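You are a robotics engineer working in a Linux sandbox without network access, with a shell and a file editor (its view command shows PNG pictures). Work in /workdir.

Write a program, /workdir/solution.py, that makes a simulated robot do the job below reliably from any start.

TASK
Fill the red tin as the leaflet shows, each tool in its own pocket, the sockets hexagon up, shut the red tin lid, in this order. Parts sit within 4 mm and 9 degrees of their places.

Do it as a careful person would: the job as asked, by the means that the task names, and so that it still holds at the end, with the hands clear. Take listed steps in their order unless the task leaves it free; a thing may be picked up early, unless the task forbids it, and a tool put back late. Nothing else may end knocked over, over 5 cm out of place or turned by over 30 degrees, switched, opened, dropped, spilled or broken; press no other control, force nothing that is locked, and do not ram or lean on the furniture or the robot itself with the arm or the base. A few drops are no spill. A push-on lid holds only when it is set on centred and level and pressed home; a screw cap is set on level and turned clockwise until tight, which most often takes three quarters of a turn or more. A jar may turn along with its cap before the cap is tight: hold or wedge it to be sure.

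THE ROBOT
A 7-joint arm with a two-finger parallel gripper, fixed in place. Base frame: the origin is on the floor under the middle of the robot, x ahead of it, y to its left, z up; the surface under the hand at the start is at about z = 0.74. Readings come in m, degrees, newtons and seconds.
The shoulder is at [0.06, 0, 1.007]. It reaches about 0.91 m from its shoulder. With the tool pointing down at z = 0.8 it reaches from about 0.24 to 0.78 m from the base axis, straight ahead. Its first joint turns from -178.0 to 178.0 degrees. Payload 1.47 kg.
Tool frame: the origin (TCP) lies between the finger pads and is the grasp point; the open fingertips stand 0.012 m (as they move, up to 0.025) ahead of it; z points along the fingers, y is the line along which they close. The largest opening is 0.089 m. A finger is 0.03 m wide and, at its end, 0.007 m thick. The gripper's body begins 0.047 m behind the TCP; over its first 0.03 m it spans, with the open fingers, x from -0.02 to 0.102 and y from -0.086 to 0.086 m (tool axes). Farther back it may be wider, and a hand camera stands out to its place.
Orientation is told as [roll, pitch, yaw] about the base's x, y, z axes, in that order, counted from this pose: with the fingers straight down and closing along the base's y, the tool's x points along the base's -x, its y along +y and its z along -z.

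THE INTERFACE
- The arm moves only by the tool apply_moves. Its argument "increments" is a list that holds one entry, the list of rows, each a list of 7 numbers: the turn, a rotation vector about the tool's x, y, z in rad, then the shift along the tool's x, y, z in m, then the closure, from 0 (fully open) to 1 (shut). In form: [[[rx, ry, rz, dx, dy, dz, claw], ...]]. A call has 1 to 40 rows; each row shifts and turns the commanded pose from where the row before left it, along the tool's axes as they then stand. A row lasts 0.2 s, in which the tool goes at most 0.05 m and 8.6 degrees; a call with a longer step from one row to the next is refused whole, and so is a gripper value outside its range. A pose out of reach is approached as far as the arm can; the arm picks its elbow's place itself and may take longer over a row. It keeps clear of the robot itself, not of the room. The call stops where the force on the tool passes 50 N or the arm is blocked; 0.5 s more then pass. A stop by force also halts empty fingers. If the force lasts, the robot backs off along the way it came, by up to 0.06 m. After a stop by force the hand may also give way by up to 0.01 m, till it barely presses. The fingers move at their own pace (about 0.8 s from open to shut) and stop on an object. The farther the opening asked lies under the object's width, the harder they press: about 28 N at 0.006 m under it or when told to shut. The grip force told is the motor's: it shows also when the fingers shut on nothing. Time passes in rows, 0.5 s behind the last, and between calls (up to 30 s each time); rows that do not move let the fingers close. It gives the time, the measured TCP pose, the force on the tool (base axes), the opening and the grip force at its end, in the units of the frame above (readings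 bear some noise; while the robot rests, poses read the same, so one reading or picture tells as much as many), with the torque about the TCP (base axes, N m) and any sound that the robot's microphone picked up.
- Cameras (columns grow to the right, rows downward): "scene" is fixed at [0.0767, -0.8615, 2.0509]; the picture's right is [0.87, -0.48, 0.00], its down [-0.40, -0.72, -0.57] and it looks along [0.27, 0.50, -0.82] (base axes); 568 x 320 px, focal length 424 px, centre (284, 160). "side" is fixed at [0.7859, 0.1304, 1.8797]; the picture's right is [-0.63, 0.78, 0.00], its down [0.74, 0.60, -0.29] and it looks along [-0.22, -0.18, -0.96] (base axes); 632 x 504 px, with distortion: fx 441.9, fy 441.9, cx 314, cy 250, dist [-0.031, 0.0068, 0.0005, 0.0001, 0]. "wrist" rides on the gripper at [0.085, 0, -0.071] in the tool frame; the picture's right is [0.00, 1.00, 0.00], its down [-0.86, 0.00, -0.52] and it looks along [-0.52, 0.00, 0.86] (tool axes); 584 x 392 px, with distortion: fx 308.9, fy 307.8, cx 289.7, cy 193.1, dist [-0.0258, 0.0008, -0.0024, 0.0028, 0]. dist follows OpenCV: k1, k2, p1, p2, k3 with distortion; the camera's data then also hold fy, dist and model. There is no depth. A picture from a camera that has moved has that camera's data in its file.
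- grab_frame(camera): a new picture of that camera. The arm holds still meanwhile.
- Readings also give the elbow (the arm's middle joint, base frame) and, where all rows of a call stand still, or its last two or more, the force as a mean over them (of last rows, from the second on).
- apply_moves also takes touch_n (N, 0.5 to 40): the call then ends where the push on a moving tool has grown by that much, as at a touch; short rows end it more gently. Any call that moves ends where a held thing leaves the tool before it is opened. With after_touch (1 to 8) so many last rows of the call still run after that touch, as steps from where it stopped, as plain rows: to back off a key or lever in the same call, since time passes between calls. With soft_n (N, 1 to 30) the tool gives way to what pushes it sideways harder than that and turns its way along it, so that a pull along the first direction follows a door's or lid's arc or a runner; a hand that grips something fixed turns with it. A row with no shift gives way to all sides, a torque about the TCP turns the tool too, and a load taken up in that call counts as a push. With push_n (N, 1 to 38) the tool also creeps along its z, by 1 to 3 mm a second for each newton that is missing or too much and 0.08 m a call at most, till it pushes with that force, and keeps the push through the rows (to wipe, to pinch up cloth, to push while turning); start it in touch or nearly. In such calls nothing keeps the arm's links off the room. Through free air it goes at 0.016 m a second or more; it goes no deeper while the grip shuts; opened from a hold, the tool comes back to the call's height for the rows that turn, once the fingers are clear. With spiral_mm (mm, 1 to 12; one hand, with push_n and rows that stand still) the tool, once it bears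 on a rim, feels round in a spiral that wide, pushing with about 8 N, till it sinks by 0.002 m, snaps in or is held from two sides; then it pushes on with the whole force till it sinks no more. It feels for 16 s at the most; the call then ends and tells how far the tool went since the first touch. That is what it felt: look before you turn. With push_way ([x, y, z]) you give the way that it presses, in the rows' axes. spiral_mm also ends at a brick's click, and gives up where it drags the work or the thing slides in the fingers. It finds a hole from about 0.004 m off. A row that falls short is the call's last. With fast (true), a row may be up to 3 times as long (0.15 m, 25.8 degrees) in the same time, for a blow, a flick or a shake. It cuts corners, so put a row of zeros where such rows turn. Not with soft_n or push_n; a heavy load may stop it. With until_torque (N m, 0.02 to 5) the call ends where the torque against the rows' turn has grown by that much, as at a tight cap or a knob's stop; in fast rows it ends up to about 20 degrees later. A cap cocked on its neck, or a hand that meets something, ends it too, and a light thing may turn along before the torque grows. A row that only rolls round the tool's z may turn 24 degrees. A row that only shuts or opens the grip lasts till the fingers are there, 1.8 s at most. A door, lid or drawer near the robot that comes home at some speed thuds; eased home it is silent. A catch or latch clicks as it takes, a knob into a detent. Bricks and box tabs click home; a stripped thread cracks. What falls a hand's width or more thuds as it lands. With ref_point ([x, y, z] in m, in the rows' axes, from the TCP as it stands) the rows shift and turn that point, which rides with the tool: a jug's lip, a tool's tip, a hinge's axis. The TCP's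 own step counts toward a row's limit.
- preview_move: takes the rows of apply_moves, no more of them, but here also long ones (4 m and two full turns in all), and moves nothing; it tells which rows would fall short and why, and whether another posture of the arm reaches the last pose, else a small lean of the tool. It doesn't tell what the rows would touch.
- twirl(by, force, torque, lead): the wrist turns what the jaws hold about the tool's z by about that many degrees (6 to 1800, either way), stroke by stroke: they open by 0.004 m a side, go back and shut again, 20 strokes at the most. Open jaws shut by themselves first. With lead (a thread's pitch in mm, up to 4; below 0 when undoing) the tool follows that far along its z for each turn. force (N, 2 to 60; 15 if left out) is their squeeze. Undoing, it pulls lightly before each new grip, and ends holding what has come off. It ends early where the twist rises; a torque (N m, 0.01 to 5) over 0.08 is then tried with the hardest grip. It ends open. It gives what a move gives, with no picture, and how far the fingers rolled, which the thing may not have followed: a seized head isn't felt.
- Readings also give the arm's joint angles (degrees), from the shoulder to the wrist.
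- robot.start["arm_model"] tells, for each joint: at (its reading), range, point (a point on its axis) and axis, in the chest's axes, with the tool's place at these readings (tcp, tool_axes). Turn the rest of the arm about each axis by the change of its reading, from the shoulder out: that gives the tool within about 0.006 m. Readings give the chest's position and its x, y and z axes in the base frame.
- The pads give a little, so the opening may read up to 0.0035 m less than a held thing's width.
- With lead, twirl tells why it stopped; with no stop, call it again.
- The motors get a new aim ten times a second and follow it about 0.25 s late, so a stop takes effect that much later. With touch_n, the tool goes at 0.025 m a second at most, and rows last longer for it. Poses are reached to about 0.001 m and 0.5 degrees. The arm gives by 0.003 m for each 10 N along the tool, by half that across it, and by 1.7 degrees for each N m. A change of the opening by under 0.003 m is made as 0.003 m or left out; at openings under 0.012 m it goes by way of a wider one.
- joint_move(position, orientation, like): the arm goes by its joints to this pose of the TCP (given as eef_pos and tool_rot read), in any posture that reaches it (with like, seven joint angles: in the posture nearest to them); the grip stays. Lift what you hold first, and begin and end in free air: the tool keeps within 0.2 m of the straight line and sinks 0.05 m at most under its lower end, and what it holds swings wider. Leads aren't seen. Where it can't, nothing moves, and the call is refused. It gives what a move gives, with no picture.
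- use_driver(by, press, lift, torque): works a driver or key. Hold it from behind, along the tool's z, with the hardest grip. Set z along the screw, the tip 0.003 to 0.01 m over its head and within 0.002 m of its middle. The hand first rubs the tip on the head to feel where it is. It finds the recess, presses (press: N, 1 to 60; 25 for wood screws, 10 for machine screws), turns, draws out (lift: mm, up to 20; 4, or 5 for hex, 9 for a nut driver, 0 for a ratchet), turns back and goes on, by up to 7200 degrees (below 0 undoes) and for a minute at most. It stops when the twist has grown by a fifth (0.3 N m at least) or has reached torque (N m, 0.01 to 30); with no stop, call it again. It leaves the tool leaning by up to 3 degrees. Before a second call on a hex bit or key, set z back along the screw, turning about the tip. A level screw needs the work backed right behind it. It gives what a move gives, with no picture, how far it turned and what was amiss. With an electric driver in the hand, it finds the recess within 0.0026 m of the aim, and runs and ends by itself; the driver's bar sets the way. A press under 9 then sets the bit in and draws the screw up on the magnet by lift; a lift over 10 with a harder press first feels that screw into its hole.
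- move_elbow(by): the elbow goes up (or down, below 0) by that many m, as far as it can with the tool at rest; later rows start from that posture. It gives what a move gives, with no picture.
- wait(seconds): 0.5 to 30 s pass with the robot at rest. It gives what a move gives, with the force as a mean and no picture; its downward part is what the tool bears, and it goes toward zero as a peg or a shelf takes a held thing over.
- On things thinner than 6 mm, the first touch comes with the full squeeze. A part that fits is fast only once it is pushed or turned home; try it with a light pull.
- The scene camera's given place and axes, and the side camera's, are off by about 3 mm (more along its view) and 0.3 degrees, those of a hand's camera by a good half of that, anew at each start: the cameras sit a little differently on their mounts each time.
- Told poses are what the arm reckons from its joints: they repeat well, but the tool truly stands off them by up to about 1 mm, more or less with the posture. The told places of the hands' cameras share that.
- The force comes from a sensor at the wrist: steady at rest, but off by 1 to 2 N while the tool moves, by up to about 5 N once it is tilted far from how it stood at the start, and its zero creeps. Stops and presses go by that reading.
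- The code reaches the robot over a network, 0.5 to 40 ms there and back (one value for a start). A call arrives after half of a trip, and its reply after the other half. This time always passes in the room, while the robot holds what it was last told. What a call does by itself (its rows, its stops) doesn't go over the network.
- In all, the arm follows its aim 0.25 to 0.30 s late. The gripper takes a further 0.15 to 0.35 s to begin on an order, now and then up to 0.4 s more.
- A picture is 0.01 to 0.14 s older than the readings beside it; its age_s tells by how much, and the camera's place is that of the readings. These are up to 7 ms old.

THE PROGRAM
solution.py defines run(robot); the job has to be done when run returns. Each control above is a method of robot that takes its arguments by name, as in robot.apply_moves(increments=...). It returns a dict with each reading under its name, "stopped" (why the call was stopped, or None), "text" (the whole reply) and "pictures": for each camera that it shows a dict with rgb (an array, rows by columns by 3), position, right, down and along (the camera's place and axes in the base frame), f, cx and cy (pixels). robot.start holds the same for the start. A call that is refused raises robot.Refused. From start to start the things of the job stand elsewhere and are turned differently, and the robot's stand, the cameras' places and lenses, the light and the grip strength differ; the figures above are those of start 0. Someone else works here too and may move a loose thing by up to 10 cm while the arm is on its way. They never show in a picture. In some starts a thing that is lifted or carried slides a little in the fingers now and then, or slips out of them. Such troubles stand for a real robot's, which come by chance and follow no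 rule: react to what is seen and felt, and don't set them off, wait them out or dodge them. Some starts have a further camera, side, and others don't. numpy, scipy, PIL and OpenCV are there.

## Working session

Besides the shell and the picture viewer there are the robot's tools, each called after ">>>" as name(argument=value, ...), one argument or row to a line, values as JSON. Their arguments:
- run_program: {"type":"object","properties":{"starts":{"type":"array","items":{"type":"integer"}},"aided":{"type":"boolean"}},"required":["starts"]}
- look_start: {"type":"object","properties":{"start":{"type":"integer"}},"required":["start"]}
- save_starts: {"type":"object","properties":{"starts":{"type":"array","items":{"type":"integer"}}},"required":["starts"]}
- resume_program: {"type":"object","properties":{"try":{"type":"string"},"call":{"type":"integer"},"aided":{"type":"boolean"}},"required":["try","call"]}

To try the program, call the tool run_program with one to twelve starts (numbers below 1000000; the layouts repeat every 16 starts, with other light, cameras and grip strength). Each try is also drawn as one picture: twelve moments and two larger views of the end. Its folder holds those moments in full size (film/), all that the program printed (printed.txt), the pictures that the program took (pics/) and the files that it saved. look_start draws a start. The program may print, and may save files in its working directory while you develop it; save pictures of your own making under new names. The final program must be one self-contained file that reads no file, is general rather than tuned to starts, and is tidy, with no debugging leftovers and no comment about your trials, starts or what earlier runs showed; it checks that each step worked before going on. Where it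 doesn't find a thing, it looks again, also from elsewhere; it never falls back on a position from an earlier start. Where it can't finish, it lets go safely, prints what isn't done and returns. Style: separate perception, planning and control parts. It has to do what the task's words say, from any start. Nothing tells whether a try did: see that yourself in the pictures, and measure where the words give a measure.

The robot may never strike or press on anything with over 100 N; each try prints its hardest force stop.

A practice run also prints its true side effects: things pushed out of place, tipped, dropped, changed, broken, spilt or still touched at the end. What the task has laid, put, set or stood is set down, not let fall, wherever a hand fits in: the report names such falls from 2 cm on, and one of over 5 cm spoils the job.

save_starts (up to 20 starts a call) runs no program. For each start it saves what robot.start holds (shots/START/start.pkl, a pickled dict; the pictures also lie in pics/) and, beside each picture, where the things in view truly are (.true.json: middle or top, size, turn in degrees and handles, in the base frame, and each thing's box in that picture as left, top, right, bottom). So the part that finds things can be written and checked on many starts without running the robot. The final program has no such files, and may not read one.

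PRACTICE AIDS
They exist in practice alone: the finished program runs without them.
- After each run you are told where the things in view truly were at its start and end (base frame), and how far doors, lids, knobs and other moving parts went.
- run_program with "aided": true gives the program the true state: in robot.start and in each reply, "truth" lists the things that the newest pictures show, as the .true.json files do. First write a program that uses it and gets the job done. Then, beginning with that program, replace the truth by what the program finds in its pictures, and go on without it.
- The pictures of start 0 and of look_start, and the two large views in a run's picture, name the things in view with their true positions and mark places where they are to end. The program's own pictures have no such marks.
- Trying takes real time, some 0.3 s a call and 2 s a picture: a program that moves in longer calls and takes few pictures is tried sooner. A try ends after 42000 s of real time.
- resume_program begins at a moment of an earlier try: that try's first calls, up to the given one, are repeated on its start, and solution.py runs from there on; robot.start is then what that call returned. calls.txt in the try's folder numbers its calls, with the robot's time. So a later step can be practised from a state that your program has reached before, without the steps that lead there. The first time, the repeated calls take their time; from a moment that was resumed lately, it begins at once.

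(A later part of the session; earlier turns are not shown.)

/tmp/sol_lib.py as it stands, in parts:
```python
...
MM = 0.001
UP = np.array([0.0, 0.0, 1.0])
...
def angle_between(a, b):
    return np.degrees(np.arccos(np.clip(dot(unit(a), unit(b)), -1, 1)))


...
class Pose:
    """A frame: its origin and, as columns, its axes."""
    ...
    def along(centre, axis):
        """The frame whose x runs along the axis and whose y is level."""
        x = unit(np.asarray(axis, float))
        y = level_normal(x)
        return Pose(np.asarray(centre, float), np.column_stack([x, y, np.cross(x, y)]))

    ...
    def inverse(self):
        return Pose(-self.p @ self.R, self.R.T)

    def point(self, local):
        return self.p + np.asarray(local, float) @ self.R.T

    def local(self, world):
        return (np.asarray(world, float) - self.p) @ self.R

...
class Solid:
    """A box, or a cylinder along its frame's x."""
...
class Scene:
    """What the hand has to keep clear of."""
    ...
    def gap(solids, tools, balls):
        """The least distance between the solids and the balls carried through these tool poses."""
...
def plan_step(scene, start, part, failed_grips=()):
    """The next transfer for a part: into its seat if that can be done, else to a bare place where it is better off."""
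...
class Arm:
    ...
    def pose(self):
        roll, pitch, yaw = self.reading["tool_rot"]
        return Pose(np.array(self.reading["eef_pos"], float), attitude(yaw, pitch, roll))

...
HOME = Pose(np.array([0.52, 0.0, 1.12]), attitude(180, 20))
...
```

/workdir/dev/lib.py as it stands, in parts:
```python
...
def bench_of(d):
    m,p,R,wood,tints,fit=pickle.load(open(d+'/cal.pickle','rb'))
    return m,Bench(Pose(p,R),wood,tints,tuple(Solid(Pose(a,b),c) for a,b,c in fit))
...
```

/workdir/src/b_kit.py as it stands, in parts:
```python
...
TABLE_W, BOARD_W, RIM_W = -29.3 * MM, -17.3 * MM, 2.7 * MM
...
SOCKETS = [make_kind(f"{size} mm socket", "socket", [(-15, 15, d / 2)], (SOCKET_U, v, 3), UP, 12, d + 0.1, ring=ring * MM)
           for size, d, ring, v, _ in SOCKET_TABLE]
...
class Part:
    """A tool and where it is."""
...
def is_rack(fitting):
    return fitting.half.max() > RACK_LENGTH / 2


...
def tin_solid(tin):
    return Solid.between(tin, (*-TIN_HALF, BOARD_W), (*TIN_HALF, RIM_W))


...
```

View /workdir/runs/031_start166/film.png

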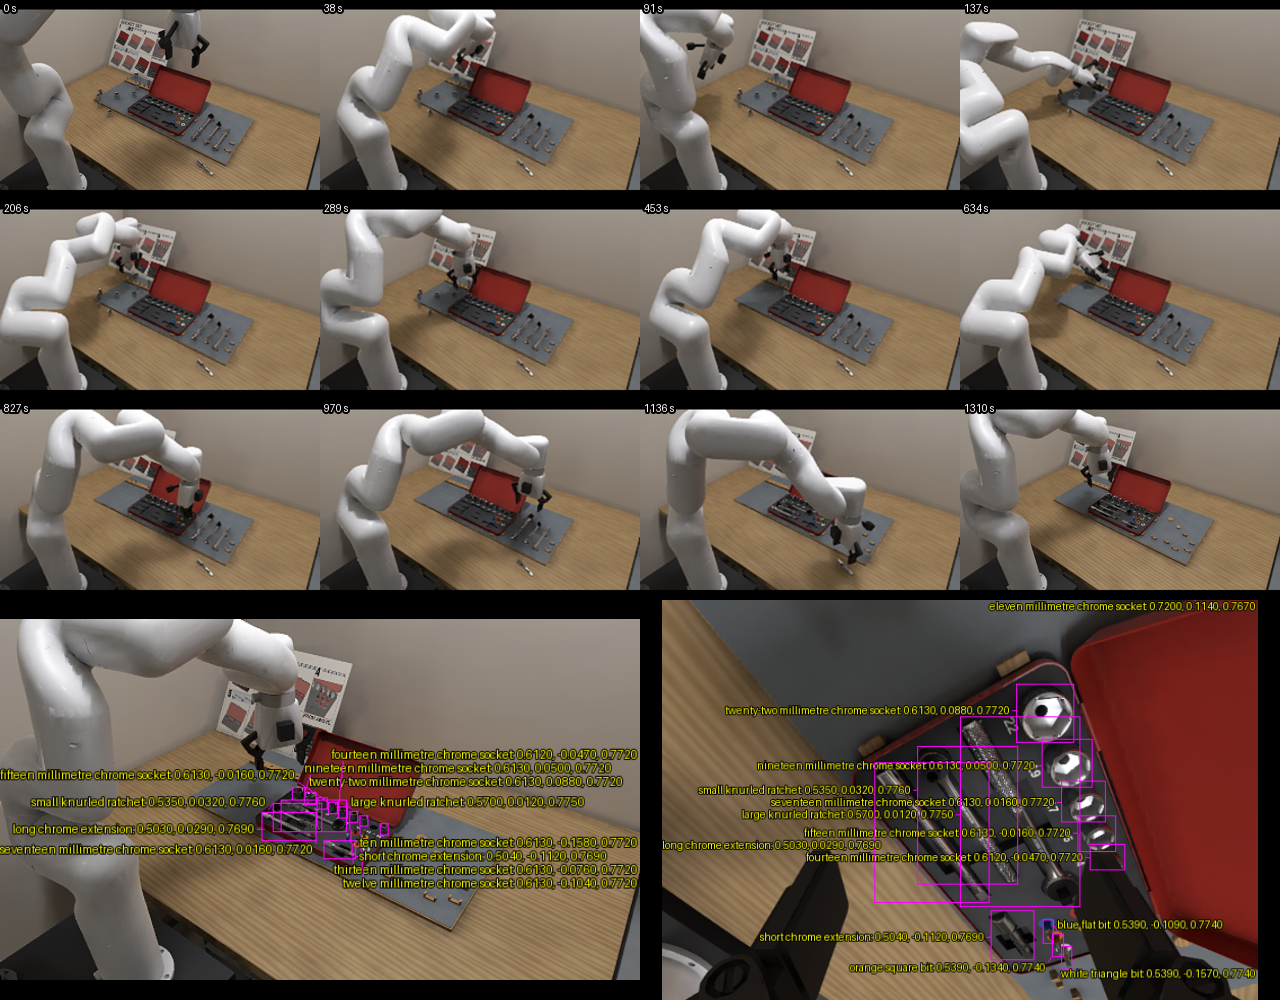

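```bash
cd /workdir && cat src/b_kit.py src/r_arm.py src/t_lid.py
```

```text
# ======================================================================================
# The kit. Places are given in the tin's frame: the origin lies in the middle of the
# foam's top, u runs toward the hinge, v along it, and w upward.
# ======================================================================================

NOMINAL_TABLE_Z = 0.74
TABLE_W, BOARD_W, RIM_W = -29.3 * MM, -17.3 * MM, 2.7 * MM
TIN_HALF = np.array([80, 146]) * MM
BOARD_MIDDLE, BOARD_HALF = np.array([62, 0]) * MM, np.array([160, 360]) * MM
TROUGH, TROUGH_W = np.array([-68.0, 31.4, 26.0, 79.5]) * MM, -12 * MM     # room for the fingers: its u and v limits
LEAFLET_FOOT_U, LEAFLET_LEAN, WALL_U, WALL_V = 228 * MM, 28.0, 430 * MM, 605 * MM
LEAFLET_FROM_V = 170 * MM
RACK_HEIGHT, REST_HEIGHT = 11 * MM, 15 * MM       # of the wooden fittings on the board
RACK_HOLE = 9 * MM                                # its depth
RACK_LENGTH = 60 * MM                             # a fitting longer than this is the rack for the bits
HINGE = np.array([81 * MM, 0, RIM_W])
LID_OPEN, LID_LENGTH, LID_DEPTH = 130.0, 161 * MM, 24.2 * MM
TAB, TAB_WIDTH = np.array([-167.5, 0, 5]) * MM, 34 * MM     # the tab, in the lid's frame
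GROOVE = np.array([-3.4, 0, 20.7]) * MM                     # the lid's inner corner along the hinge, where things come to rest
GROOVE_WIDTH = 60 * MM                                      # how much of the lid's inside counts to it

# Size, outer diameter, diameter along the middle of the rim, v of the pocket and v of its printed number, in mm.
SOCKET_TABLE = ((22, 29.7, 27.7, 119.7, 119.76), (19, 26.1, 24.05, 81.9, 81.54), (17, 23.7, 21.55, 47.2, 47.34),
                (15, 21.4, 19.2, 14.9, 14.52), (14, 20.1, 18.0, -15.6, -16.03), (13, 18.8, 16.65, -44.8, -45.26),
                (12, 17.8, 15.55, -72.85, -73.22), (11, 17.0, 14.5, -100.05, -100.11), (10, 16.2, 13.5, -126.4, -126.85))
SOCKET_U, NUMBER_U = 57.9, 37.4
RING_TABLE = {"red": (16, -78), "yellow": (16, -102), "green": (16, -126),
              "blue": (-16, -78), "orange": (-16, -102), "white": (-16, -126)}
RING_RADIUS, RING_HOLE = 8 * MM, 4.05 * MM
NUMBER_MARKS = np.array([(NUMBER_U, row[-1], 0) for row in SOCKET_TABLE]) * MM
RING_MARKS = np.array([(u, v, 0) for u, v in RING_TABLE.values()]) * MM
MARKS = np.vstack([NUMBER_MARKS, RING_MARKS])


@dataclass(frozen=True, eq=False)
class Kind:
    """One tool of the set. Its own x axis points to the hexagon, tip, head or collar."""
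    name: str
    family: str
    body: np.ndarray        # cylinders along the axis: from, to, radius
    seat: Pose              # where it belongs, in the tin's frame
    sink: float             # how deep it lies in the foam there
    grip_width: float       # the opening read when it is held
    grip_at: float = 0.0    # where along the axis a long tool is held
    head: tuple = ()        # a ratchet's head: place along the axis, radius, half height
    ring: float = 0.0       # a socket's diameter along the middle of its rim
    colour: str = ""

    @property
    def upright(self):
        return self.family in ("socket", "bit")

    @property
    def half_length(self):
        return -self.body[0, 0]

    @property
    def radius(self):
        return self.body[:, 2].max()


def make_kind(name, family, body, centre, axis, sink, grip_width, grip_at=0, head=(), **more):
    return Kind(name, family, np.array(body, float) * MM, Pose.along(np.array(centre) * MM, axis),
                sink * MM, grip_width * MM, grip_at * MM, tuple(x * MM for x in head), **more)


SOCKETS = [make_kind(f"{size} mm socket", "socket", [(-15, 15, d / 2)], (SOCKET_U, v, 3), UP, 12, d + 0.1, ring=ring * MM)
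           for size, d, ring, v, _ in SOCKET_TABLE]
BITS = [make_kind(f"{colour} bit", "bit", [(-15, 4.5, 3.5), (4.5, 15, 2.3)], (u, v, 5), UP, 10, 6.8, colour=colour)
        for colour, (u, v) in RING_TABLE.items()]
RATCHETS = [make_kind("large ratchet", "ratchet", [(-92.5, -17, 7.5), (-17, 61, 5.7)], (14.1, 43.4, -1),
                      (0, -1, 0), 8.5, 14.9, -20.5, (76.5, 16, 7.5)),
            make_kind("small ratchet", "ratchet", [(-70, -13, 6), (-13, 46, 4.6)], (-20.05, 63.6, -1),
                      (0, 1, 0), 7, 11.9, -20, (58, 12, 6))]
EXTENSIONS = [make_kind("long extension", "extension", [(-75, -64, 4.9), (-64, 51, 5.6), (51, 75, 8.65)],
                        (-51.9, 59.8, -0.3), (0, 1, 0), 9, 10.8, -3),
              make_kind("short extension", "extension", [(-37.5, -26.5, 4.9), (-26.5, 13.5, 5.6), (13.5, 37.5, 8.65)],
                        (-51.9, -79.5, -0.3), (0, 1, 0), 9, 10.8, -6)]
LEAFLET_STEPS = [SOCKETS[:4], SOCKETS[4:], BITS, RATCHETS, EXTENSIONS]
LEAFLET_ORDER = [kind for step in LEAFLET_STEPS for kind in step]


@dataclass(frozen=True, eq=False)
class Part:
    """A tool and where it is."""
    kind: Kind
    pose: Pose
    sky: tuple = (0, 0, 1)      # the way to the open, whose light its chrome mirrors

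    @property
    def standing(self):
        return abs(self.pose.x[2]) > 0.8

    @property
    def fallen(self):
        """Whether a socket or bit lies on its side or stands on its head."""
        return self.kind.upright and self.pose.x[2] <= 0.8

    def reversed(self):
        return replace(self, pose=Pose.along(self.pose.p, -self.pose.x))

    def at_home(self, tin):
        """Whether it is down in its pocket, the right way round."""
        seat = tin @ self.kind.seat
        off = self.pose.p - seat.p
        askew = angle_between(self.pose.x, seat.x) > (9 if self.kind.upright else 4.5)
        return np.linalg.norm(off[:2]) < 4 * MM and -5 * MM < off[2] < 3 * MM and not askew


def part_solids(part):
    """Cylinders that make up a part."""
    solids = [Solid.between(part.pose, (a, -r, -r), (b, r, r), round=True) for a, b, r in part.kind.body]
    if part.kind.head:
        place, radius, half = part.kind.head
        drive = part.pose @ Pose(np.array([place, 0, 0]), turn((0, 1, 0), -90))
        solids.append(Solid.between(drive, (-half, -radius, -radius), (21 * MM, radius, radius), round=True))
    return solids


def floor_level(uv, foam=0.0):
    """The w of the foam, the board or the table at these places of the tin's frame."""
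    uv = np.asarray(uv)[..., :2]
    in_tin = np.all(np.abs(uv) < TIN_HALF, axis=-1)
    on_board = np.all(np.abs(uv - BOARD_MIDDLE) < BOARD_HALF, axis=-1)
    return np.where(in_tin, foam, np.where(on_board, BOARD_W, TABLE_W))


def in_trough(uv):
    return np.all((TROUGH[::2] < uv[:2]) & (uv[:2] < TROUGH[1::2]))


def is_rack(fitting):
    return fitting.half.max() > RACK_LENGTH / 2


def lid_frame(tin, angle):
    """The lid at an angle: x runs from its free edge to the hinge, z out of its top."""
    return tin @ Pose(HINGE, turn((0, 1, 0), angle))


def in_groove(tin, point):
    x, y, z = lid_frame(tin, LID_OPEN).local(point)
    return -GROOVE_WIDTH < x < 0 and abs(y) < TIN_HALF[1] and 0 < z < LID_DEPTH


def board_solid(tin):
    return Solid.between(tin, (*(BOARD_MIDDLE - BOARD_HALF), TABLE_W), (*(BOARD_MIDDLE + BOARD_HALF), BOARD_W))


def tin_solid(tin):
    return Solid.between(tin, (*-TIN_HALF, BOARD_W), (*TIN_HALF, RIM_W))


def lid_solid(tin, angle):
    return Solid.between(lid_frame(tin, angle), (-LID_LENGTH, -TIN_HALF[1], 0), (0, TIN_HALF[1], LID_DEPTH))


def leaflet_solid(tin, v_from=-WALL_V):
    foot = tin @ Pose(np.array([LEAFLET_FOOT_U, 0, TABLE_W]), turn((0, 1, 0), LEAFLET_LEAN))
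    return Solid.between(foot, (0, v_from, 0), (0.1, WALL_V, 0.31))


# The hand, in the tool's frame.
FULL_OPENING = 88.8 * MM
PAD_HALF, FINGER_END = 15 * MM, 7 * MM       # half of a finger's width, and its thickness at the end
CAMERA_MOUNT = np.array([0.0857, 0.0, -0.0713])
CAMERA_LOOKS = unit(np.array([-0.52, 0.0, 0.86]))


def fingertip_reach(opening):
    """How far the fingertips stand ahead of the TCP; they swing on links."""
    return np.sqrt(0.055 ** 2 - (0.035465 - (FULL_OPENING - opening) / 2) ** 2) - 0.0299


# ======================================================================================
# Control: the arm
# ======================================================================================

class Setback(Exception):
    """A step did not work; the job looks again and goes on from what it finds."""


class Arm:
    """Moves the tool through poses in the base frame and keeps track of the commanded pose."""

    def __init__(self, robot):
        self.robot, self.reading = robot, robot.start
        self.aim, self.claw = self.pose, 1 - self.opening / FULL_OPENING
        self.mount = np.zeros(6)
        self.clicks = 0

    @property
    def pose(self):
        roll, pitch, yaw = self.reading["tool_rot"]
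        return Pose(np.array(self.reading["eef_pos"], float), attitude(yaw, pitch, roll))

    @property
    def opening(self):
        return self.reading["gripper_width"]

    def look(self):
        return View(self.robot.grab_frame(camera="wrist")["pictures"]["wrist"], self.opening, self.mount)

    def send(self, poses, **options):
        """Run through the poses, one a row. False if the robot stopped on the way."""
        rows, last = [], self.aim
        for pose in poses:
            step, last = last.inverse() @ pose, pose
            rows.append([*Rotation.from_matrix(step.R).as_rotvec().tolist(), *step.p.tolist(), float(self.claw)])
        for first in range(0, len(rows), 40):
            self.reading = self.robot.apply_moves(increments=[rows[first:first + 40]], **options)
            self.clicks += "click" in str(self.reading.get("heard"))
            if self.reading["stopped"]:
                self.aim = self.pose
                return False
        off = last.inverse() @ self.pose
        if np.linalg.norm(off.p) > 3 * MM or Rotation.from_matrix(off.R).magnitude() > np.radians(1.2):
            self.aim = self.pose
        elif np.linalg.norm(last.p - self.aim.p) > 2 * MM:
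            self.aim = last.moved((self.pose.p - last.p) / 2)
        else:
            self.aim = last
        return np.linalg.norm(off.p) < 6 * MM

    def travel(self, waypoints, step=0.035, opening=None):
        """Go through free air, pausing at each corner so that it is not cut, and come out with that opening."""
        poses, last = [], self.aim
        if opening is not None and abs(opening - self.opening) > 2 * MM:
            self.travel(waypoints[:1], step)
            self.set_opening(opening)
            waypoints, last = waypoints[1:], self.aim
        for point in waypoints:
            leg = between(last, point, step)
            if np.linalg.norm(point.p - last.p) > 0.2 * MM or not np.allclose(point.R, last.R, atol=1e-3):
                poses += leg + [point]
            last = point
        if not self.send(poses + [last]):
            raise Setback(f"the arm fell short of its way ({self.reading['stopped'] or 'out of reach'})")

    def shift(self, by, step=0.012):
        self.travel([self.aim.moved(by)], step)

    def feel(self, target, force=3.0, step=3 * MM):
        """Move straight to a pose until something is touched. Returns how much of the way was left."""
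        start, way = self.aim, unit(target.p - self.aim.p)
        if self.send(between(start, target, step), touch_n=force):
            return 0.0
        return max((target.p - self.pose.p) @ way, 0.0)

    def set_opening(self, opening):
        self.claw = float(np.clip(1 - opening / FULL_OPENING, 0, 1))
        self.send([self.aim])

    def unwind(self, tool):
        """Go to a pose in free air by the joints, into the plain posture with the elbow up."""
        yaw, pitch, roll = angles_of(tool.R)
        self.reading = self.robot.joint_move(position=tool.p.tolist(), orientation=[roll, pitch, yaw],
                                             like=posture([tool])[0][0].tolist())
        self.aim = self.pose if self.reading["stopped"] else tool

    @property
    def swivel(self):
        """How far the elbow has swung aside."""
        return abs(self.reading["joint angles"][2])

    def raise_elbow(self):
        self.reading = self.robot.move_elbow(by=0.2)
        self.aim = self.pose


# ======================================================================================
# Control: the lid
# ======================================================================================

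PRESS_SPOT = np.array([-140 * MM, 0, LID_DEPTH])        # in the lid's frame
LID_BALANCED, LID_AJAR = 80.0, 4.0


def see_lid(job, expected):
    """The lid's angle from a look from above: the expected one, unless the picture clearly says otherwise."""
    job.go(Pose(job.tin.point((-0.1, 0, 0.3)), job.tin.R @ attitude(180, 25)), job.scene(lid_angle=expected), FULL_OPENING)
    seen = lid_angle(job.arm.look(), job.tin)
    return expected if abs(seen - expected) < 6 else seen


def swing_lid(job, start, end):
    """Take the lid by the edges of its tab and swing it. False if the tab isn't there."""
    arm, tools = job.arm, lid_swing(job.tin, start, end)
    if tools is None:
        raise Setback("the lid is out of reach")
    job.go(tools[0], job.scene(lid_angle=start), TAB_WIDTH + 10 * MM)
    if arm.feel(tools[1], 4, 4 * MM) < 3 * MM:
        arm.set_opening(0)
    holding = abs(arm.opening - TAB_WIDTH) < 4 * MM
    if holding:
        arm.send(tools[2:-1] + [tools[-2]], soft_n=5)
    arm.set_opening(TAB_WIDTH + 10 * MM)
    arm.shift(tools[-1].p - tools[-2].p if holding else tools[0].p - tools[1].p)
    return holding


def press_lid(job, latched):
    """Press the lid down with the closed fingers, harder each time, until it has clicked and stays down."""
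    arm, clicks = job.arm, job.arm.clicks
    home = Pose(lid_frame(job.tin, 0).point(PRESS_SPOT) + UP * fingertip_reach(0), job.tin.R @ attitude(180))
    job.go(home.moved(UP * 0.07), job.scene(lid_angle=15), 0)
    for force in (10, 22, 38):
        arm.feel(home.moved(-UP * 0.025), force)
        arm.shift(UP * 0.015)
        arm.feel(home.moved(-UP * 5 * MM), 2, 1.5 * MM)
        down = abs(arm.pose.p[2] - home.p[2]) < 1.8 * MM
        if down and (latched or arm.clicks > clicks):
            break
    arm.shift(UP * 0.12)
    return down


def shut_lid(job):
    """Swing the lid over, ease it down with a second grip, and press it home."""
    angle, clicks = LID_OPEN, job.arm.clicks
    for miss in (0, 0, 0, 2, -2, 4, -4):
        angle = see_lid(job, angle)
        if angle < 15:
            return press_lid(job, job.arm.clicks > clicks)
        end = LID_BALANCED if angle > 95 else LID_AJAR
        with suppress(Setback):
            angle = end if swing_lid(job, angle + miss, end) else angle
    return False


def run(robot):
    job, shut = Job(robot), False
    try:
        job.get_bearings()
        job.fill()
        shut = not job.missing and shut_lid(job)
    except (Setback, robot.Refused) as trouble:
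        print(f"Stopped: {trouble}")
        if job.bench is not None:
            job.let_go()
    if job.missing:
        print("Not in the tin: " + ", ".join(kind.name for kind in job.missing))
    if not shut:
        print("The lid is not shut.")
```

```bash
cd /workdir && cat src/a_geometry.py; cat dev/t_gp.py; cat dev/lib.py; cat dev/ed.py
```

```text
"""Fill the red tin as its leaflet shows, then shut the lid.

The file has five parts: geometry, the kit's dimensions, perception (pictures to poses),
planning (poses to grips and routes) and control (the arm and the job itself).
Lengths are in metres, angles in degrees, forces in newtons.
"""
from contextlib import suppress
from dataclasses import dataclass, field, replace
from functools import cache, cached_property
from itertools import islice, product

import cv2
import numpy as np
from scipy import ndimage
from scipy.optimize import least_squares, linear_sum_assignment
from scipy.spatial.transform import Rotation

# ======================================================================================
# Geometry
# ======================================================================================

MM = 0.001
UP = np.array([0.0, 0.0, 1.0])
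FINGERS_DOWN = np.diag([-1.0, 1.0, -1.0])


def unit(v):
    return v / np.maximum(np.linalg.norm(v, axis=-1, keepdims=True), 1e-12)


def dot(a, b):
    return np.sum(a * b, axis=-1)


def angle_between(a, b):
    return np.degrees(np.arccos(np.clip(dot(unit(a), unit(b)), -1, 1)))


def wrapped(degrees):
    return (degrees + 180) % 360 - 180


def turn(axis, degrees):
    return Rotation.from_rotvec(np.asarray(axis, float) * np.radians(degrees)).as_matrix()


def attitude(yaw, pitch=0.0, roll=0.0):
    """The tool's axes for the robot's angles; a positive pitch raises the camera's side."""
    return Rotation.from_euler("xyz", [roll, pitch, yaw], degrees=True).as_matrix() @ FINGERS_DOWN


def angles_of(axes):
    """Yaw, pitch and roll of the tool's axes."""
    return Rotation.from_matrix(axes @ FINGERS_DOWN).as_euler("xyz", degrees=True)[::-1]


def circle(count):
    """Level unit vectors, evenly spread."""
    angles = np.arange(count) * 2 * np.pi / count
    return np.column_stack([np.cos(angles), np.sin(angles), 0 * angles])


def level_normal(axis):
    """A level direction at right angles to each axis."""
    return unit(np.cross(UP, axis) + [0, 1e-9, 0])


@dataclass(frozen=True, eq=False)
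class Pose:
    """A frame: its origin and, as columns, its axes."""
    p: np.ndarray
    R: np.ndarray

    @staticmethod
    def along(centre, axis):
        """The frame whose x runs along the axis and whose y is level."""
        x = unit(np.asarray(axis, float))
        y = level_normal(x)
        return Pose(np.asarray(centre, float), np.column_stack([x, y, np.cross(x, y)]))

    def __matmul__(self, other):
        return Pose(self.point(other.p), self.R @ other.R)

    def inverse(self):
        return Pose(-self.p @ self.R, self.R.T)

    def point(self, local):
        return self.p + np.asarray(local, float) @ self.R.T

    def local(self, world):
        return (np.asarray(world, float) - self.p) @ self.R

    def moved(self, shift):
        return Pose(self.p + shift, self.R)

    @property
    def x(self):
        return self.R[:, 0]

    @property
    def y(self):
        return self.R[:, 1]

    @property
    def z(self):
        return self.R[:, 2]


@dataclass(frozen=True, eq=False)
class Solid:
    """A box, or a cylinder along its frame's x."""
    frame: Pose
    half: np.ndarray
    round: bool = False

    @staticmethod
    def between(frame, low, high, round=False):
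        low, high = np.array(low, float), np.array(high, float)
        return Solid(Pose(frame.point((low + high) / 2), frame.R), (high - low) / 2, round)

    def grown(self, by):
        return replace(self, half=self.half + by)

    def corners(self):
        across = circle(12)[:, :2] if self.round else list(product((-1, 1), repeat=2))
        return self.frame.point(self.half * [(end, y, z) for end in (-1, 1) for y, z in across])

    def distance(self, points):
        """Signed distance of points from the surface."""
        q = np.abs(self.frame.local(points))
        if self.round:
            gap = np.stack([q[..., 0] - self.half[0], np.hypot(q[..., 1], q[..., 2]) - self.half[1]], -1)
        else:
            gap = q - self.half
        return np.linalg.norm(np.maximum(gap, 0), axis=-1) + np.minimum(gap.max(-1), 0)

    def met_by(self, origin, rays):
        """Which rays from the origin pass through the solid's box."""
        start, heading = self.frame.local(origin), rays @ self.frame.R + 1e-9
        middle, spread = -start / heading, self.half / np.abs(heading)
        return np.maximum((middle - spread).max(-1), 0) < (middle + spread).min(-1)


from lib import *
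for d in ('runs/029_start153','runs/029_start154','runs/029_start152'):
  m,b=bench_of(d); lid=lid_frame(b.tin,LID_OPEN)
  seated=[Part(k,b.tin@k.seat) for k in SOCKETS]; print(d,b.tin.p)
  for kind,ax,v in [(SOCKETS[8],1,-50),(SOCKETS[8],1,90),(SOCKETS[8],1,110),(SOCKETS[7],1,40),(SOCKETS[5],1,126),(SOCKETS[5],1,100),(SOCKETS[1],1,126),(SOCKETS[6],1,-126)]:
   out=[]
   for sg in (1,-1) if ax!=1 else (1,):
    axis=np.eye(3)[ax]; part=Part(kind,Pose.along(lid.point(GROOVE+(0,v*MM,0)-np.where(axis,kind.half_length,kind.radius)*(1,0,1)),sg*lid.R@axis))
    sc=Scene(b.tin,[p for p in seated[:SOCKETS.index(kind)]],b.fittings)
    t=plan_step(sc,HOME,part)
    if t is None:
        g=plan_drag(sc,HOME,part); out.append('NONE drag %s'%(g and (angles_of(g[0].R).round(),(g[1]*1e3).round()),))
    else: out.append('%s w%d o%d up%d'%(angles_of(t.pick.R).round(),t.width*1e3,t.opening*1e3,t.goal.x[2]))
   print(' ',kind.name[:2],'xyz'[ax],v,' | '.join(out))
import glob,pickle,os,sys,time
src=''.join(open(f).read() for f in sorted(glob.glob('/workdir/src/[a-y]_*.py')))
open('/tmp/sol_lib.py','w').write(src)
sys.path.insert(0,'/tmp')
from sol_lib import *
import sol_lib as S
np.set_printoptions(precision=2,suppress=True,linewidth=170)
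def pic(f): return pickle.load(open(f,'rb'))
def view(f,mount=np.zeros(6)):
    p=pic(f); return View(p,p['width'],mount)
NUM={'twenty-two':22,'nineteen':19,'seventeen':17,'fifteen':15,'fourteen':14,'thirteen':13,'twelve':12,'eleven':11,'ten':10}
def size(k): return int(k.name[:2])
def kind_of(name):
    w=name.split()
    if 'leaflet' in name: return None
    if 'socket' in name: return next(k for k in SOCKETS if size(k)==NUM[w[0]])
    if w[-1]=='bit': return next(k for k in BITS if k.colour==w[0])
    if w[-1]=='ratchet': return RATCHETS[w[0]=='small']
    if w[-1]=='extension': return EXTENSIONS[w[0]=='short']
def short(k): return k.name.replace(' ','')[:9]
def cal(d):
    m,p,R=pickle.load(open(d+'/cal.pickle','rb'))[:3]; return m,Pose(p,R)
def bench_of(d):
    m,p,R,wood,tints,fit=pickle.load(open(d+'/cal.pickle','rb'))
    return m,Bench(Pose(p,R),wood,tints,tuple(Solid(Pose(a,b),c) for a,b,c in fit))
KINDS={k.name:k for k in LEAFLET_ORDER}
def parts_of(p): return [Part(KINDS[n],Pose.along(c,x)) for n,c,x in p['parts']]
def pf(d,n): return glob.glob(f'{d}/{n:03d}_*.pkl')[0]
def draw(img,v,part,col=(0,255,0),k=1):
    for s in part_solids(part):
        cv2.polylines(img,[cv2.convexHull(np.round((v.project(s.corners())+.5)*k-.5).astype(np.int32))],True,col,1)
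def up(img,k): return cv2.resize(np.ascontiguousarray(img),None,fx=k,fy=k,interpolation=cv2.INTER_CUBIC).clip(0,255).astype(np.uint8)
def crop(img,v,p,half,k=1):
    x,y=np.round(v.project(p)*k).astype(int); h=half*k
    return np.pad(img,((4*h,4*h),(4*h,4*h),(0,0)))[y+3*h:y+5*h,x+3*h:x+5*h]
def evimg(e): return (np.dstack([e.maps[...,BRIGHT],e.maps[...,ANY],0.4*e.maps[...,KNOWN]])*255).clip(0,255).astype(np.uint8)
def save(img,f='/tmp/o.png'): cv2.imwrite(f,np.ascontiguousarray(img[...,::-1]).astype(np.uint8))
def tool_of(p):
    r,pi,y=p['tool_rot']; return Pose(np.array(p['eef_pos']),attitude(y,pi,r))
def truth_parts(p,fresh=False):
    out={}
    for n,t in p['truth'].items():
        k=kind_of(n)
        if k is None or (fresh and t['seen']!=p['n']): continue
        y=np.radians(t['yaw']); c=np.array(t['centre'],float)
        if k.upright: a=np.radians(t['tilt']); ax=np.cos(a)*UP+np.sin(a)*np.array([np.sin(y),-np.cos(y),0])
        else: ax=np.array([np.cos(y),np.sin(y),0])*(-1 if k.family=='extension' else 1)
        if k.head: c[2]-=0.0065 if k is RATCHETS[0] else 0.0075
        out[k]=Part(k,Pose.along(c,ax))
    return out
def sub(f,a,b,n=1):
    p='/workdir/src/'+f.removesuffix('.py')+'.py'; s=open(p).read()
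    assert s.count(a)>=1,(f,a[:70]); assert n==0 or s.count(a)==n,(f,a[:70],s.count(a))
    open(p,'w').write(s.replace(a,b))
def block(f,start,end,new):
    p='/workdir/src/'+f.removesuffix('.py')+'.py'; s=open(p).read(); i=s.index(start); j=s.index(end,i+1) if end else len(s)
    open(p,'w').write(s[:i]+new+s[j:])
```

```bash
cd /workdir && cat > dev/t_ul.py <<'EOF'
from lib import *
import sys
d='runs/031_start166'
m,b0=bench_of(d)
kind=SOCKETS[int(sys.argv[3]) if len(sys.argv)>3 else 7]
tin=Pose(np.array([float(sys.argv[1]),float(sys.argv[2]),b0.tin.p[2]]),b0.tin.R)
fit=[Solid(tin@b0.tin.inverse()@f.frame,f.half) for f in b0.fittings]
print('rack',[ (tin.local(f.frame.p)*1e3,f.half*1e3) for f in fit if is_rack(f)])
print('     v:',*['%5d'%v for v in (110,125,140,150,160,170,185)])
for u in (95,110,140,165,190,210):
    row=[]
    for v in (110,125,140,150,160,170,185):
        part=Part(kind,Pose.along(tin.point((u*MM,v*MM,BOARD_W+kind.half_length)),UP))
        sc=Scene(tin,[Part(k,tin@k.seat) for k in SOCKETS[:SOCKETS.index(kind)]],fit)
        balls=np.array([[*part.pose.point((a,0,0)),kind.radius] for a in (-0.006,0.008)])
        if sc.gap([sc.lid,tin_solid(tin)]+sc.things,[Pose(np.zeros(3),np.eye(3))],balls)<0: row.append('    x'); continue
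        t=plan_step(sc,HOME,part)
        row.append('    -' if t is None else '%s%3d'%(' S' if t.to_seat else ' V',angle_between(t.pick.z,-UP)))
    print('u %4d '%u,*row,flush=True)
EOF
(python3 dev/t_ul.py 0.555 -0.032 > /tmp/a.txt &  python3 dev/t_ul.py 0.605 -0.182 > /tmp/b.txt; wait); cat /tmp/a.txt /tmp/b.txt; grep -h -A3 REFUTED runs/0{24,27,28,29,31}*/log.txt | grep -E '^## (confirm|study)' | cut -c4-70 | head -40
```

```text
rack [(array([136.5, 261. , -11.8]), array([91.5, 14. ,  5.5]))]
     v:   110   125   140   150   160   170   185
u   95      x     x     x     x  V  9  S  0  S  0
u  110      x     x     x     x  V  9  S  5  S  0
u  140      -     -     -     -  V  9     x     x
u  165      -     -     -  V 32  V 19  S 17  S 11
u  190      -     -  V 41  V 29  V 19  V 19  S 17
u  210      -     -     -  V 39  V 29  V 19  S 11
rack [(array([136.5, 261. , -11.8]), array([91.5, 14. ,  5.5]))]
     v:   110   125   140   150   160   170   185
u   95      x     x     x     x  V  9  S  0  S  0
u  110      x     x     x     x  V  9  S  5  S  0
u  140      -     -     -     -  V  9     x     x
u  165      -     -     -  V 32  V 40  V 19  S 11
u  190      -     -  V 41  V 29  V 29  V 29  S 11
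u  210      -     -     -  V 39  V 29  V 19  V 19
confirm REFUTED 22 mm socket [-50.8 218.6  -2.3] ax [0.0, 0.0, 1.0]
confirm REFUTED 11 mm socket [ 41.  219.1  -2.3] ax [0.0, 0.0, 1.0]
confirm REFUTED 19 mm socket [-134.7  144.7  -16.5] ax [-0.99, -0.1
confirm REFUTED 11 mm socket [176.2 214.2  -2.3] ax [0.0, 0.0, 1.0]
```

```bash
cd /workdir && cat src/d_evidence.py src/e_parts.py
```

```text
# ======================================================================================
# Perception: what in a picture is a tool
# ======================================================================================

BRIGHT, ANY, WOODEN, KNOWN = range(4)
WORK_AREA = np.array([(-0.31, 0.23), (-0.55, 0.55)])      # u and v limits of the search for loose things


@dataclass(frozen=True, eq=False)
class Bench:
    """What stays put: the tin, the tone of the wood, the tones of the foam and its rings, and the fittings."""
    tin: Pose
    wood: np.ndarray = None
    tints: dict = None
    fittings: tuple = ()

    @property
    def racks(self):
        return list(filter(is_rack, self.fittings))

    def floor(self, points, foam=0.0, rack=RACK_HEIGHT):
        """The height of whatever carries a thing at these points."""
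        level = self.tin.p[2] + floor_level(self.tin.local(points), foam)
        for solid in self.racks:
            level = level + rack * np.all(np.abs(solid.frame.local(points))[..., :2] < solid.half[:2] - 2 * MM, axis=-1)
        return level

    def stands(self, kind, where):
        """A socket or bit standing there on each level within reach of its foot; a bit in the rack stands in its hole."""
        foot = where + np.vstack([np.zeros(3), 9 * MM * circle(8)])
        rack = RACK_HEIGHT - RACK_HOLE * (kind.family == "bit")
        levels = np.unique([self.floor(foot, foam, rack) for foam in (0.0, -kind.sink)])
        return [Part(kind, Pose.along(np.r_[where[:2], level + kind.half_length], UP)) for level in levels]


def ground_points(view, tin, w):
    """Where each pixel's ray meets a level of the tin's frame, as u and v."""
    rays = view.rays
    reach = (tin.p[2] + w - view.camera.p[2]) / np.minimum(rays[..., 2:], -1e-3)
    return tin.local(view.camera.p + rays * reach)[..., :2]


def surfaces(view, tin):
    """Masks of the pixels that would show the table, the board, the foam and the lid's groove if nothing lay there."""
    clear, lid, inner = view.free > 0.5, lid_frame(tin, LID_OPEN), TIN_HALF[1] - 5 * MM
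    mouth = Solid.between(lid, (-GROOVE_WIDTH, -inner, 0), (-5 * MM, inner, 0.1 * MM))
    groove = clear & view.shows(mouth) & (lid.local(view.camera.p)[2] < 0)
    for solid in (lid_solid(tin, LID_OPEN), leaflet_solid(tin, LEAFLET_FROM_V)):
        clear &= ~view.shows(solid.grown(4 * MM))
    beside_tin = clear & ~view.shows(tin_solid(tin).grown(2 * MM))
    table = np.all(np.abs(ground_points(view, tin, TABLE_W) - WORK_AREA.mean(1)) < np.ptp(WORK_AREA, axis=1) / 2 + 0.015, -1)
    board = np.all(np.abs(ground_points(view, tin, BOARD_W) - BOARD_MIDDLE) < BOARD_HALF - 2.5 * MM, axis=-1)
    foam = np.all([np.abs(ground_points(view, tin, w)) < TIN_HALF - 5 * MM for w in (0, RIM_W)], axis=(0, -1))
    return table & beside_tin & ~view.shows(board_solid(tin).grown(2 * MM)), board & beside_tin, foam & clear, groove


def wood_tone(views, tin):
    """The usual tone of the wood in this light."""
    return np.median(np.concatenate([view.tone[::3, ::3][surfaces(view, tin)[0][::3, ::3]] for view in views]), axis=0)


def foam_tints(views, tin):
    """The tones of the coloured rings, and of the holes in them, in this light."""
    def tint(points):
        seen = [view.at(view.tone, points)[view.at(view.free, points) > 0.5] for view in views]
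        return np.median(np.concatenate(seen), axis=0)

    tints = {colour: tint(tin.point(mark + 6 * MM * circle(16))) for colour, mark in zip(RING_TABLE, RING_MARKS)}
    return {**tints, "hole": tint(tin.point(RING_MARKS))}


def backdrop(tone, bare, size):
    """The tone of the bare ground, carried on smoothly under whatever covers it."""
    small = cv2.resize(tone, None, fx=0.25, fy=0.25, interpolation=cv2.INTER_AREA)
    bare = cv2.resize(bare.astype(np.float32), None, fx=0.25, fy=0.25, interpolation=cv2.INTER_AREA) > 0.9
    guess = np.median(small[bare] if bare.any() else small.reshape(-1, 3), axis=0)
    for spread, tolerance in ((4 * size, 3), (2 * size, 3), (size, 2), (size / 2, 2)):
        unlike = np.linalg.norm((small - guess) / (0.25, 0.08, 0.06), axis=-1) / tolerance
        weight = (bare / (1 + unlike ** 4)).astype(np.float32)
        total = cv2.GaussianBlur(small * weight[..., None], (0, 0), spread / 4)
        guess = (total + 0.03 * guess) / (cv2.GaussianBlur(weight, (0, 0), spread / 4)[..., None] + 0.03)
    return cv2.resize(guess.astype(np.float32), tone.shape[1::-1])


def soft(x):
    """0 well below one, 1 well above it."""
    x = np.maximum(x, 0) ** 4
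    return x / (1 + x)


def disc(radius):
    return cv2.getStructuringElement(cv2.MORPH_ELLIPSE, (2 * int(radius) + 1,) * 2)


class Evidence:
    """Per pixel of a view: does it stand out brightly, stand out at all, show a wooden fitting, and does it count?"""

    def __init__(self, view, bench, known=()):
        self.view, tin = view, bench.tin
        tone, per_metre = view.tone, view.focal[0] / (view.camera.p[2] - tin.p[2] - BOARD_W)
        slope = np.hypot(*np.gradient(cv2.GaussianBlur(tone[..., 0], (0, 0), 0.8)))
        warmer, greener = np.moveaxis(tone - bench.wood, -1, 0)[1:]
        like_wood = 1 - soft(np.hypot(warmer / np.where(warmer < 0, 0.18, 0.34), greener / 0.13))
        self.maps = np.zeros(tone.shape[:2] + (4,), np.float32)
        table, board, foam, groove = surfaces(view, tin)
        for mask, scales in ((table, (0.3, 0.2, 0.13)), (board, (0.2, 0.11, 0.1)),
                             (foam, (0.45, 0.25, 0.15)), (groove, (0.9, 0.6, 0.3))):
            if mask.sum() < 400:
                continue
            busy = (slope > 2.5 * np.median(slope[mask]) + 0.015) & ndimage.binary_erosion(mask, iterations=2)
            busy = cv2.morphologyEx(busy.astype(np.uint8), cv2.MORPH_CLOSE, disc(0.006 * per_metre))
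            wooden = like_wood * (mask is board)
            bare = mask & (busy == 0) & (wooden < 0.5)
            ground = backdrop(tone, bare, 0.01 * per_metre)
            dark = soft((ground[..., 0] - tone[..., 0]) / 0.55) * (mask is not groove)
            off, to_lit = (tone - ground) / scales, (np.median(tone[bare if bare.any() else mask], axis=0) - ground) / scales
            off -= to_lit * np.clip(dot(off, to_lit) / (dot(to_lit, to_lit) + 1e-6), 0, 1)[..., None]     # a shadow's edge
            off[..., 0] = np.maximum(off[..., 0], 0)
            bright = soft(np.linalg.norm(off, axis=-1)).astype(np.float32) * cv2.dilate(busy, disc(2))
            bright = cv2.morphologyEx(bright * (1 - wooden) * mask, cv2.MORPH_CLOSE, disc(0.0015 * per_metre))
            filled = cv2.morphologyEx(np.maximum(bright, dark * (1 - wooden) * mask), cv2.MORPH_CLOSE, disc(0.004 * per_metre))
            layers = [bright, filled * (1 - wooden), wooden, np.ones_like(dark)]
            self.maps[mask] = np.dstack(layers)[mask]
        for rack in bench.racks:
            self.mark_rack(rack, tone, per_metre)
        self.maps = cv2.GaussianBlur(self.maps, (0, 0), 1.3)
        self.maps *= np.clip((-unit(view.rays)[..., 2:] - 0.55) / 0.25, 0, 1).astype(np.float32)      # flat sights tell little
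        self.erase([tin.point(mark + 10 * MM * circle(8)) for mark in MARKS])
        self.discount(known)

    def mark_rack(self, rack, tone, per_metre):
        """On the rack's plain top any change of tone stands out, but for its black, empty holes."""
        wooden = cv2.morphologyEx((self.maps[..., WOODEN] > 0.5).astype(np.uint8), cv2.MORPH_CLOSE, disc(0.008 * per_metre))
        top = self.view.shows(Solid(rack.frame.moved(UP * rack.half[2]), np.r_[rack.half[:2] - 2 * MM, 0.1 * MM]))
        top &= cv2.erode(wooden, disc(0.0015 * per_metre + 1)) > 0
        if top.sum() > 200:
            off = tone - backdrop(tone, top, 0.02 * per_metre)
            unlike = soft(np.linalg.norm(off / (0.22, 0.14, 0.09), axis=-1))
            hole = soft(-off[..., 0] / 0.85) * (1 - soft(np.hypot(off[..., 1] / 0.75, off[..., 2] / 0.2)))
            self.maps[top, :WOODEN] = (unlike * (1 - hole))[top, None]

    def erase(self, bodies):
        """Let the pixels that show these convex bodies count for nothing."""
        kept = np.ones(self.maps.shape[:2], np.float32)
        for corners in bodies:
            if self.view.camera.local(corners)[:, 2].min() > 0.02:
                self.view.cover(kept, corners)
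        self.maps *= kept[..., None]

    def discount(self, parts):
        """Keep only what these parts leave unexplained."""
        self.erase([solid.grown(1.5 * MM).corners() for part in parts for solid in part_solids(part)])

    def sees(self, point):
        x, y = self.view.project(point)
        height, width = self.maps.shape[:2]
        return -40 < x < width + 40 and -40 < y < height + 40


def mean_evidence(evidences, points):
    """The layers at points in space, averaged over the views that show them; the last layer counts those views."""
    total = sum(evidence.view.at(evidence.maps, points) for evidence in evidences)
    total[..., :KNOWN] /= np.maximum(total[..., KNOWN:], 1)
    return total


def find_fittings(evidences, tin):
    """Boxes around the wooden rack, rests and stops on the board."""
    step, low = 1 * MM, BOARD_MIDDLE - BOARD_HALF
    grid = plane_grid(tin, *np.column_stack([low, BOARD_MIDDLE + BOARD_HALF]), step, BOARD_W + 10 * MM)
    wooden = (mean_evidence(evidences, grid)[..., WOODEN] > 0.6).astype(np.uint8)
    wooden = cv2.morphologyEx(cv2.morphologyEx(wooden, cv2.MORPH_OPEN, disc(1)), cv2.MORPH_CLOSE, disc(3))
    fittings = []
    for outline in cv2.findContours(wooden, cv2.RETR_EXTERNAL, cv2.CHAIN_APPROX_NONE)[0]:
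        middle, size, angle = cv2.minAreaRect(np.ascontiguousarray(outline[..., ::-1]))
        if cv2.contourArea(outline) > 20:
            height = RACK_HEIGHT if max(size) * step > RACK_LENGTH else REST_HEIGHT
            frame = tin @ Pose(np.r_[low + np.array(middle) * step, BOARD_W + height / 2], turn(UP, angle))
            fittings.append(Solid(frame, np.r_[(np.array(size) + 1) * step, height] / 2))
    return tuple(fittings)


# ======================================================================================
# Perception: finding and measuring the tools
# ======================================================================================

EVEN_ODDS = 0.42        # evidence above this speaks for a tool, below it against
STAND_INS = [SOCKETS[0], SOCKETS[1], SOCKETS[3], SOCKETS[7], BITS[0]]


@cache
def skin(kind, standing):
    """Patches of a tool's surface in its own frame: place, normal, area, evidence layer, and whether it mirrors."""
    patches = []

    def add_disc(centre, frame, radius, layer, mirror):
        for share, count in ((0.28, 5), (0.66, 10), (0.89, 14)):
            for way in circle(count) @ frame.T:
                patches.append([*(centre + share * radius * way), *frame[:, 2], np.pi * radius ** 2 / 29, layer, mirror])

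    for index, (start, end, radius) in enumerate(kind.body):
        painted = kind.family == "bit" and index == 0
        start += kind.sink if painted and standing else 0
        count = int(np.ceil((end - start) / (4 * MM if kind.half_length > 0.05 else 2.5 * MM)))
        for along, (y, z, _) in product(start + (np.arange(count) + 0.5) / count * (end - start), circle(20)):
            area = (end - start) / count * 2 * np.pi * radius / 20
            patches.append([along, radius * y, radius * z, 0, y, z, area, BRIGHT, not painted])
    if kind.head:
        place, radius, half = kind.head
        add_disc(np.array([place, 0, half]), np.eye(3), radius - 1.5 * MM, ANY, False)
    elif standing:
        add_disc(np.array([kind.half_length, 0, 0]), turn((0, 1, 0), 90), kind.body[-1, 2], ANY, False)
    patches = np.array(patches, float)
    return patches[:, :3], patches[:, 3:6], patches[:, 6] / MM ** 2, patches[:, 7].astype(int), patches[:, 8] > 0


def telling_patches(part, eye):
    """The patches that stand out when seen from a point: their places, apparent areas in mm2, and layers.

    Chrome stands out only where it mirrors the open; elsewhere it takes on the look of the ground.
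    """
    places, normals, areas, layers, mirror = skin(part.kind, abs(part.pose.x[2]) > 0.6)
    sight = unit(part.pose.local(eye) - places)
    facing = dot(sight, normals)
    upward = (2 * facing[:, None] * normals - sight) @ (part.sky @ part.pose.R)
    areas = areas * np.maximum(facing, 0) * np.where(mirror, np.clip(0.5 + 1.5 * upward, 0, 1), 1)
    telling = areas >= 0.03 * areas.max()
    return places[telling], areas[telling], layers[telling]


def support(evidences, part, changes):
    """For small changes of a part's pose (shift, yaw, pitch): the area that stands out, and the area in sight."""
    turns = Rotation.from_rotvec(np.outer(changes[:, 3], UP) + np.outer(changes[:, 4], part.pose.y)).as_matrix()
    middle, (outstanding, in_sight) = changed(part, changes.mean(axis=0)), np.zeros((2, len(changes)))
    for evidence in evidences:
        places, areas, layers = telling_patches(middle, evidence.view.camera.p)
        points = part.pose.p + changes[:, None, :3] + (places @ part.pose.R.T) @ turns.transpose(0, 2, 1)
        found = evidence.view.at(evidence.maps, points)
        outstanding += np.where(layers == ANY, found[..., ANY], found[..., BRIGHT]) @ areas
        in_sight += found[..., KNOWN] @ areas
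    return outstanding, in_sight


def unrest(part, changes, bench):
    """For small changes of a lying part's pose: a penalty for reaching into the ground, and a slight one for height."""
    along = np.concatenate([np.linspace(start, end, 5) for start, end, _ in part.kind.body])
    axes = part.pose.x + np.cross(np.outer(changes[:, 3], UP) + np.outer(changes[:, 4], part.pose.y), part.pose.x)
    places = part.pose.p + changes[:, None, :3] + along[:, None] * axes[:, None]
    sunk = (bench.floor(places, foam=TROUGH_W) + np.repeat(part.kind.body[:, 2], 5) - places[..., 2]).max(axis=1) / MM
    return 0.03 * np.maximum(sunk - 0.3, 0) ** 2 + 0.002 * changes[:, 2] / MM


def changed(part, change):
    rotation = Rotation.from_rotvec(change[3] * UP + change[4] * part.pose.y).as_matrix()
    return replace(part, pose=Pose.along(part.pose.p + change[:3], rotation @ part.pose.x))


@dataclass(frozen=True, eq=False)
class Match:
    """How well the pictures bear out a part."""
    part: Part
    score: float        # mm2 that speak for it less those against, over all views
    quality: float      # the share of it that stands out
    views: float        # how many whole views of it that amounts to

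    @staticmethod
    def of(evidences, part):
        (outstanding,), (in_sight,) = support(evidences, part, np.zeros((1, 5)))
        whole = telling_patches(part, part.pose.p + UP)[1].sum()
        return Match(part, outstanding - EVEN_ODDS * in_sight, outstanding / max(in_sight, 1), in_sight / max(whole, 1))


def climb(rate, spread, rounds=10):
    """The change that a function of many changes rates highest, by a narrowing random search around none."""
    chance, best = np.random.default_rng(0), np.zeros(len(spread))
    for _ in range(rounds):
        steps = chance.normal(size=(8 * np.count_nonzero(spread), len(spread))) * spread
        steps = np.vstack([steps, -steps])
        good = steps[np.argsort(-rate(best + steps))[:len(steps) // 5]]
        best, spread = best + good.mean(axis=0), 0.4 * spread + 0.6 * np.sqrt(np.mean(good ** 2, axis=0))
    return best


def fit_part(evidences, bench, part, spread, rounds=10):
    """The pose near the given one that the evidence bears out best; a part that stands or lies in the groove only slides."""
    evidences = [evidence for evidence in evidences if evidence.sees(part.pose.p)]
    lever = max(part.kind.half_length, 0.02)

    def rate(changes):
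        outstanding, in_sight = support(evidences, part, changes)
        return outstanding - EVEN_ODDS * in_sight - (0 if part.standing else in_sight.mean() * unrest(part, changes, bench))

    freedom = np.array([1, 1, 0, 0, 0] if part.standing else [1, 1, 0.7, 1.3 / lever, 0.7 / lever])
    if in_groove(bench.tin, part.pose.p):
        freedom = np.r_[np.abs(bench.tin.y), 0, 0]
    return Match.of(evidences, changed(part, climb(rate, spread * freedom, rounds)))


def footprint(part, step):
    """What stands out of a part seen from above, as a grid of areas around its middle."""
    places, areas, _ = telling_patches(part, part.pose.p + UP)
    reach = int(part.kind.half_length / step) + 3
    cells = np.round((places @ part.pose.R.T)[:, :2] / step).astype(int) + reach
    grid = np.zeros((2 * reach + 1,) * 2, np.float32)
    np.add.at(grid, tuple(cells.T), areas)
    return cv2.GaussianBlur(grid, (0, 0), 0.7)


def proposals(evidences, bench, window, kinds):
    """Rough poses of these kinds, standing or lying, wherever a window of the ground looks like them."""
    tin, step, margin = bench.tin, 2 * MM, max(kind.half_length for kind in kinds)
    ground = plane_grid(tin, *(window + (-margin, margin)), step)
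    places = tin.local(ground)[..., :2]
    ground = ground + floor_level(places)[..., None] * UP
    under_lid = np.all(np.abs(places - (TIN_HALF[0] + 0.045, 0)) < (0.05, TIN_HALF[1]), axis=-1)
    inside = np.all((places >= window[:, 0]) & (places <= window[:, 1]), axis=-1) & ~under_lid

    @cache
    def odds(height):
        layers = mean_evidence(evidences, ground + height * UP)
        return ((layers[..., ANY] + layers[..., BRIGHT]) / 2 - 0.3) * np.minimum(layers[..., KNOWN], 1)

    for kind, standing in product(kinds, (True, False)):
        if standing and not kind.upright:
            continue
        axes = [UP] if standing else circle(16 if kind.upright else 60)
        height = (30 * MM if kind.family == "socket" else 17 * MM) if standing else (7 * MM if kind.family == "bit" else 17 * MM)
        best, choice = np.zeros(inside.shape), np.zeros(inside.shape, int)
        for index, axis in enumerate(axes):
            shape = footprint(Part(kind, Pose.along(np.zeros(3), axis)), step)
            score = cv2.filter2D(odds(height), -1, shape, borderType=cv2.BORDER_CONSTANT) * inside
            best, choice = np.maximum(best, score), np.where(score > best, index, choice)
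        peaks = np.argwhere((best == ndimage.maximum_filter(best, 11)) & (best > 0.5))
        for row, column in sorted(peaks, key=lambda at: -best[tuple(at)])[:20 if kind.upright else 6]:
            axis, foot = tin.R @ axes[choice[row, column]], ground[row, column]
            if standing:
                yield from bench.stands(kind, foot)
            else:
                centre = foot + UP * (kind.radius if kind.upright else 10 * MM)
                yield from (Part(kind, Pose.along(centre, way * axis)) for way in ((1,) if kind.family == "socket" else (1, -1)))


def groove_proposals(evidences, tin, window, kinds):
    """Rough poses of sockets that rest against both sides of the open lid's groove, within a window of the ground."""
    lid = lid_frame(tin, LID_OPEN)
    places = np.arange(max(window[1, 0], -TIN_HALF[1]), min(window[1, 1], TIN_HALF[1]), 2 * MM)
    for kind, axis in product((kind for kind in kinds if kind.family == "socket"), -np.eye(3)):
        centre = lid.point(GROOVE - np.where(axis, kind.half_length, kind.radius) * (1, 0, 1))
        if len(places) and window[0, 0] < tin.local(centre)[0] < window[0, 1]:
            part, slides = Part(kind, Pose.along(centre, lid.R @ axis), tuple(-lid.z)), np.outer(places, np.r_[tin.y, 0, 0])
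            outstanding, in_sight = support(evidences, part, slides)
            yield changed(part, slides[np.argmax(outstanding - EVEN_ODDS * in_sight)])


def intersect(a, b):
    """Whether two parts would pass through each other."""
    radius = a.kind.body[:, 2].min()
    axis = a.pose.point(np.outer(np.linspace(-1, 1, 15) * (a.kind.half_length - radius), (1, 0, 0)))
    return min(solid.distance(axis).min() for solid in part_solids(b)) < radius - 3 * MM


def find_parts(views, bench, window, missing, others):
    """The loose tools in a window of the ground. Sockets and bits come as stand-ins of their family."""
    def merit(match):
        part = match.part
        in_rack = part.kind.family == "bit" and part.standing and any(rack.distance(part.pose.p) < 0.01 for rack in bench.racks)
        return match.score * (2.5 if in_rack or in_groove(bench.tin, part.pose.p) else 1)

    families = {kind.family for kind in missing}
    kinds = [kind for kind in STAND_INS if kind.family in families]
    kinds += [kind for kind in missing if not kind.upright and all(other.kind is not kind for other in others)]
    evidences, found = [Evidence(view, bench, others) for view in views], []
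    for group in ([k for k in kinds if k.half_length > 0.05], [k for k in kinds if k.half_length <= 0.05]):
        rough = [*proposals(evidences, bench, window, group), *groove_proposals(evidences, bench.tin, window, group)] if group else ()
        for match in sorted((fit_part(evidences, bench, part, 3.5 * MM) for part in rough), key=merit, reverse=True):
            part = match.part
            if any(intersect(part, other) or (other.kind is part.kind and not part.kind.upright)
                   for other in [earlier.part for earlier in found] + list(others)):
                continue
            match = Match.of(evidences, part)
            if match.quality > 0.48 and match.views > 0.6 and match.score > 8:
                found.append(match)
                for evidence in evidences:
                    evidence.discount([part])
    return found
```

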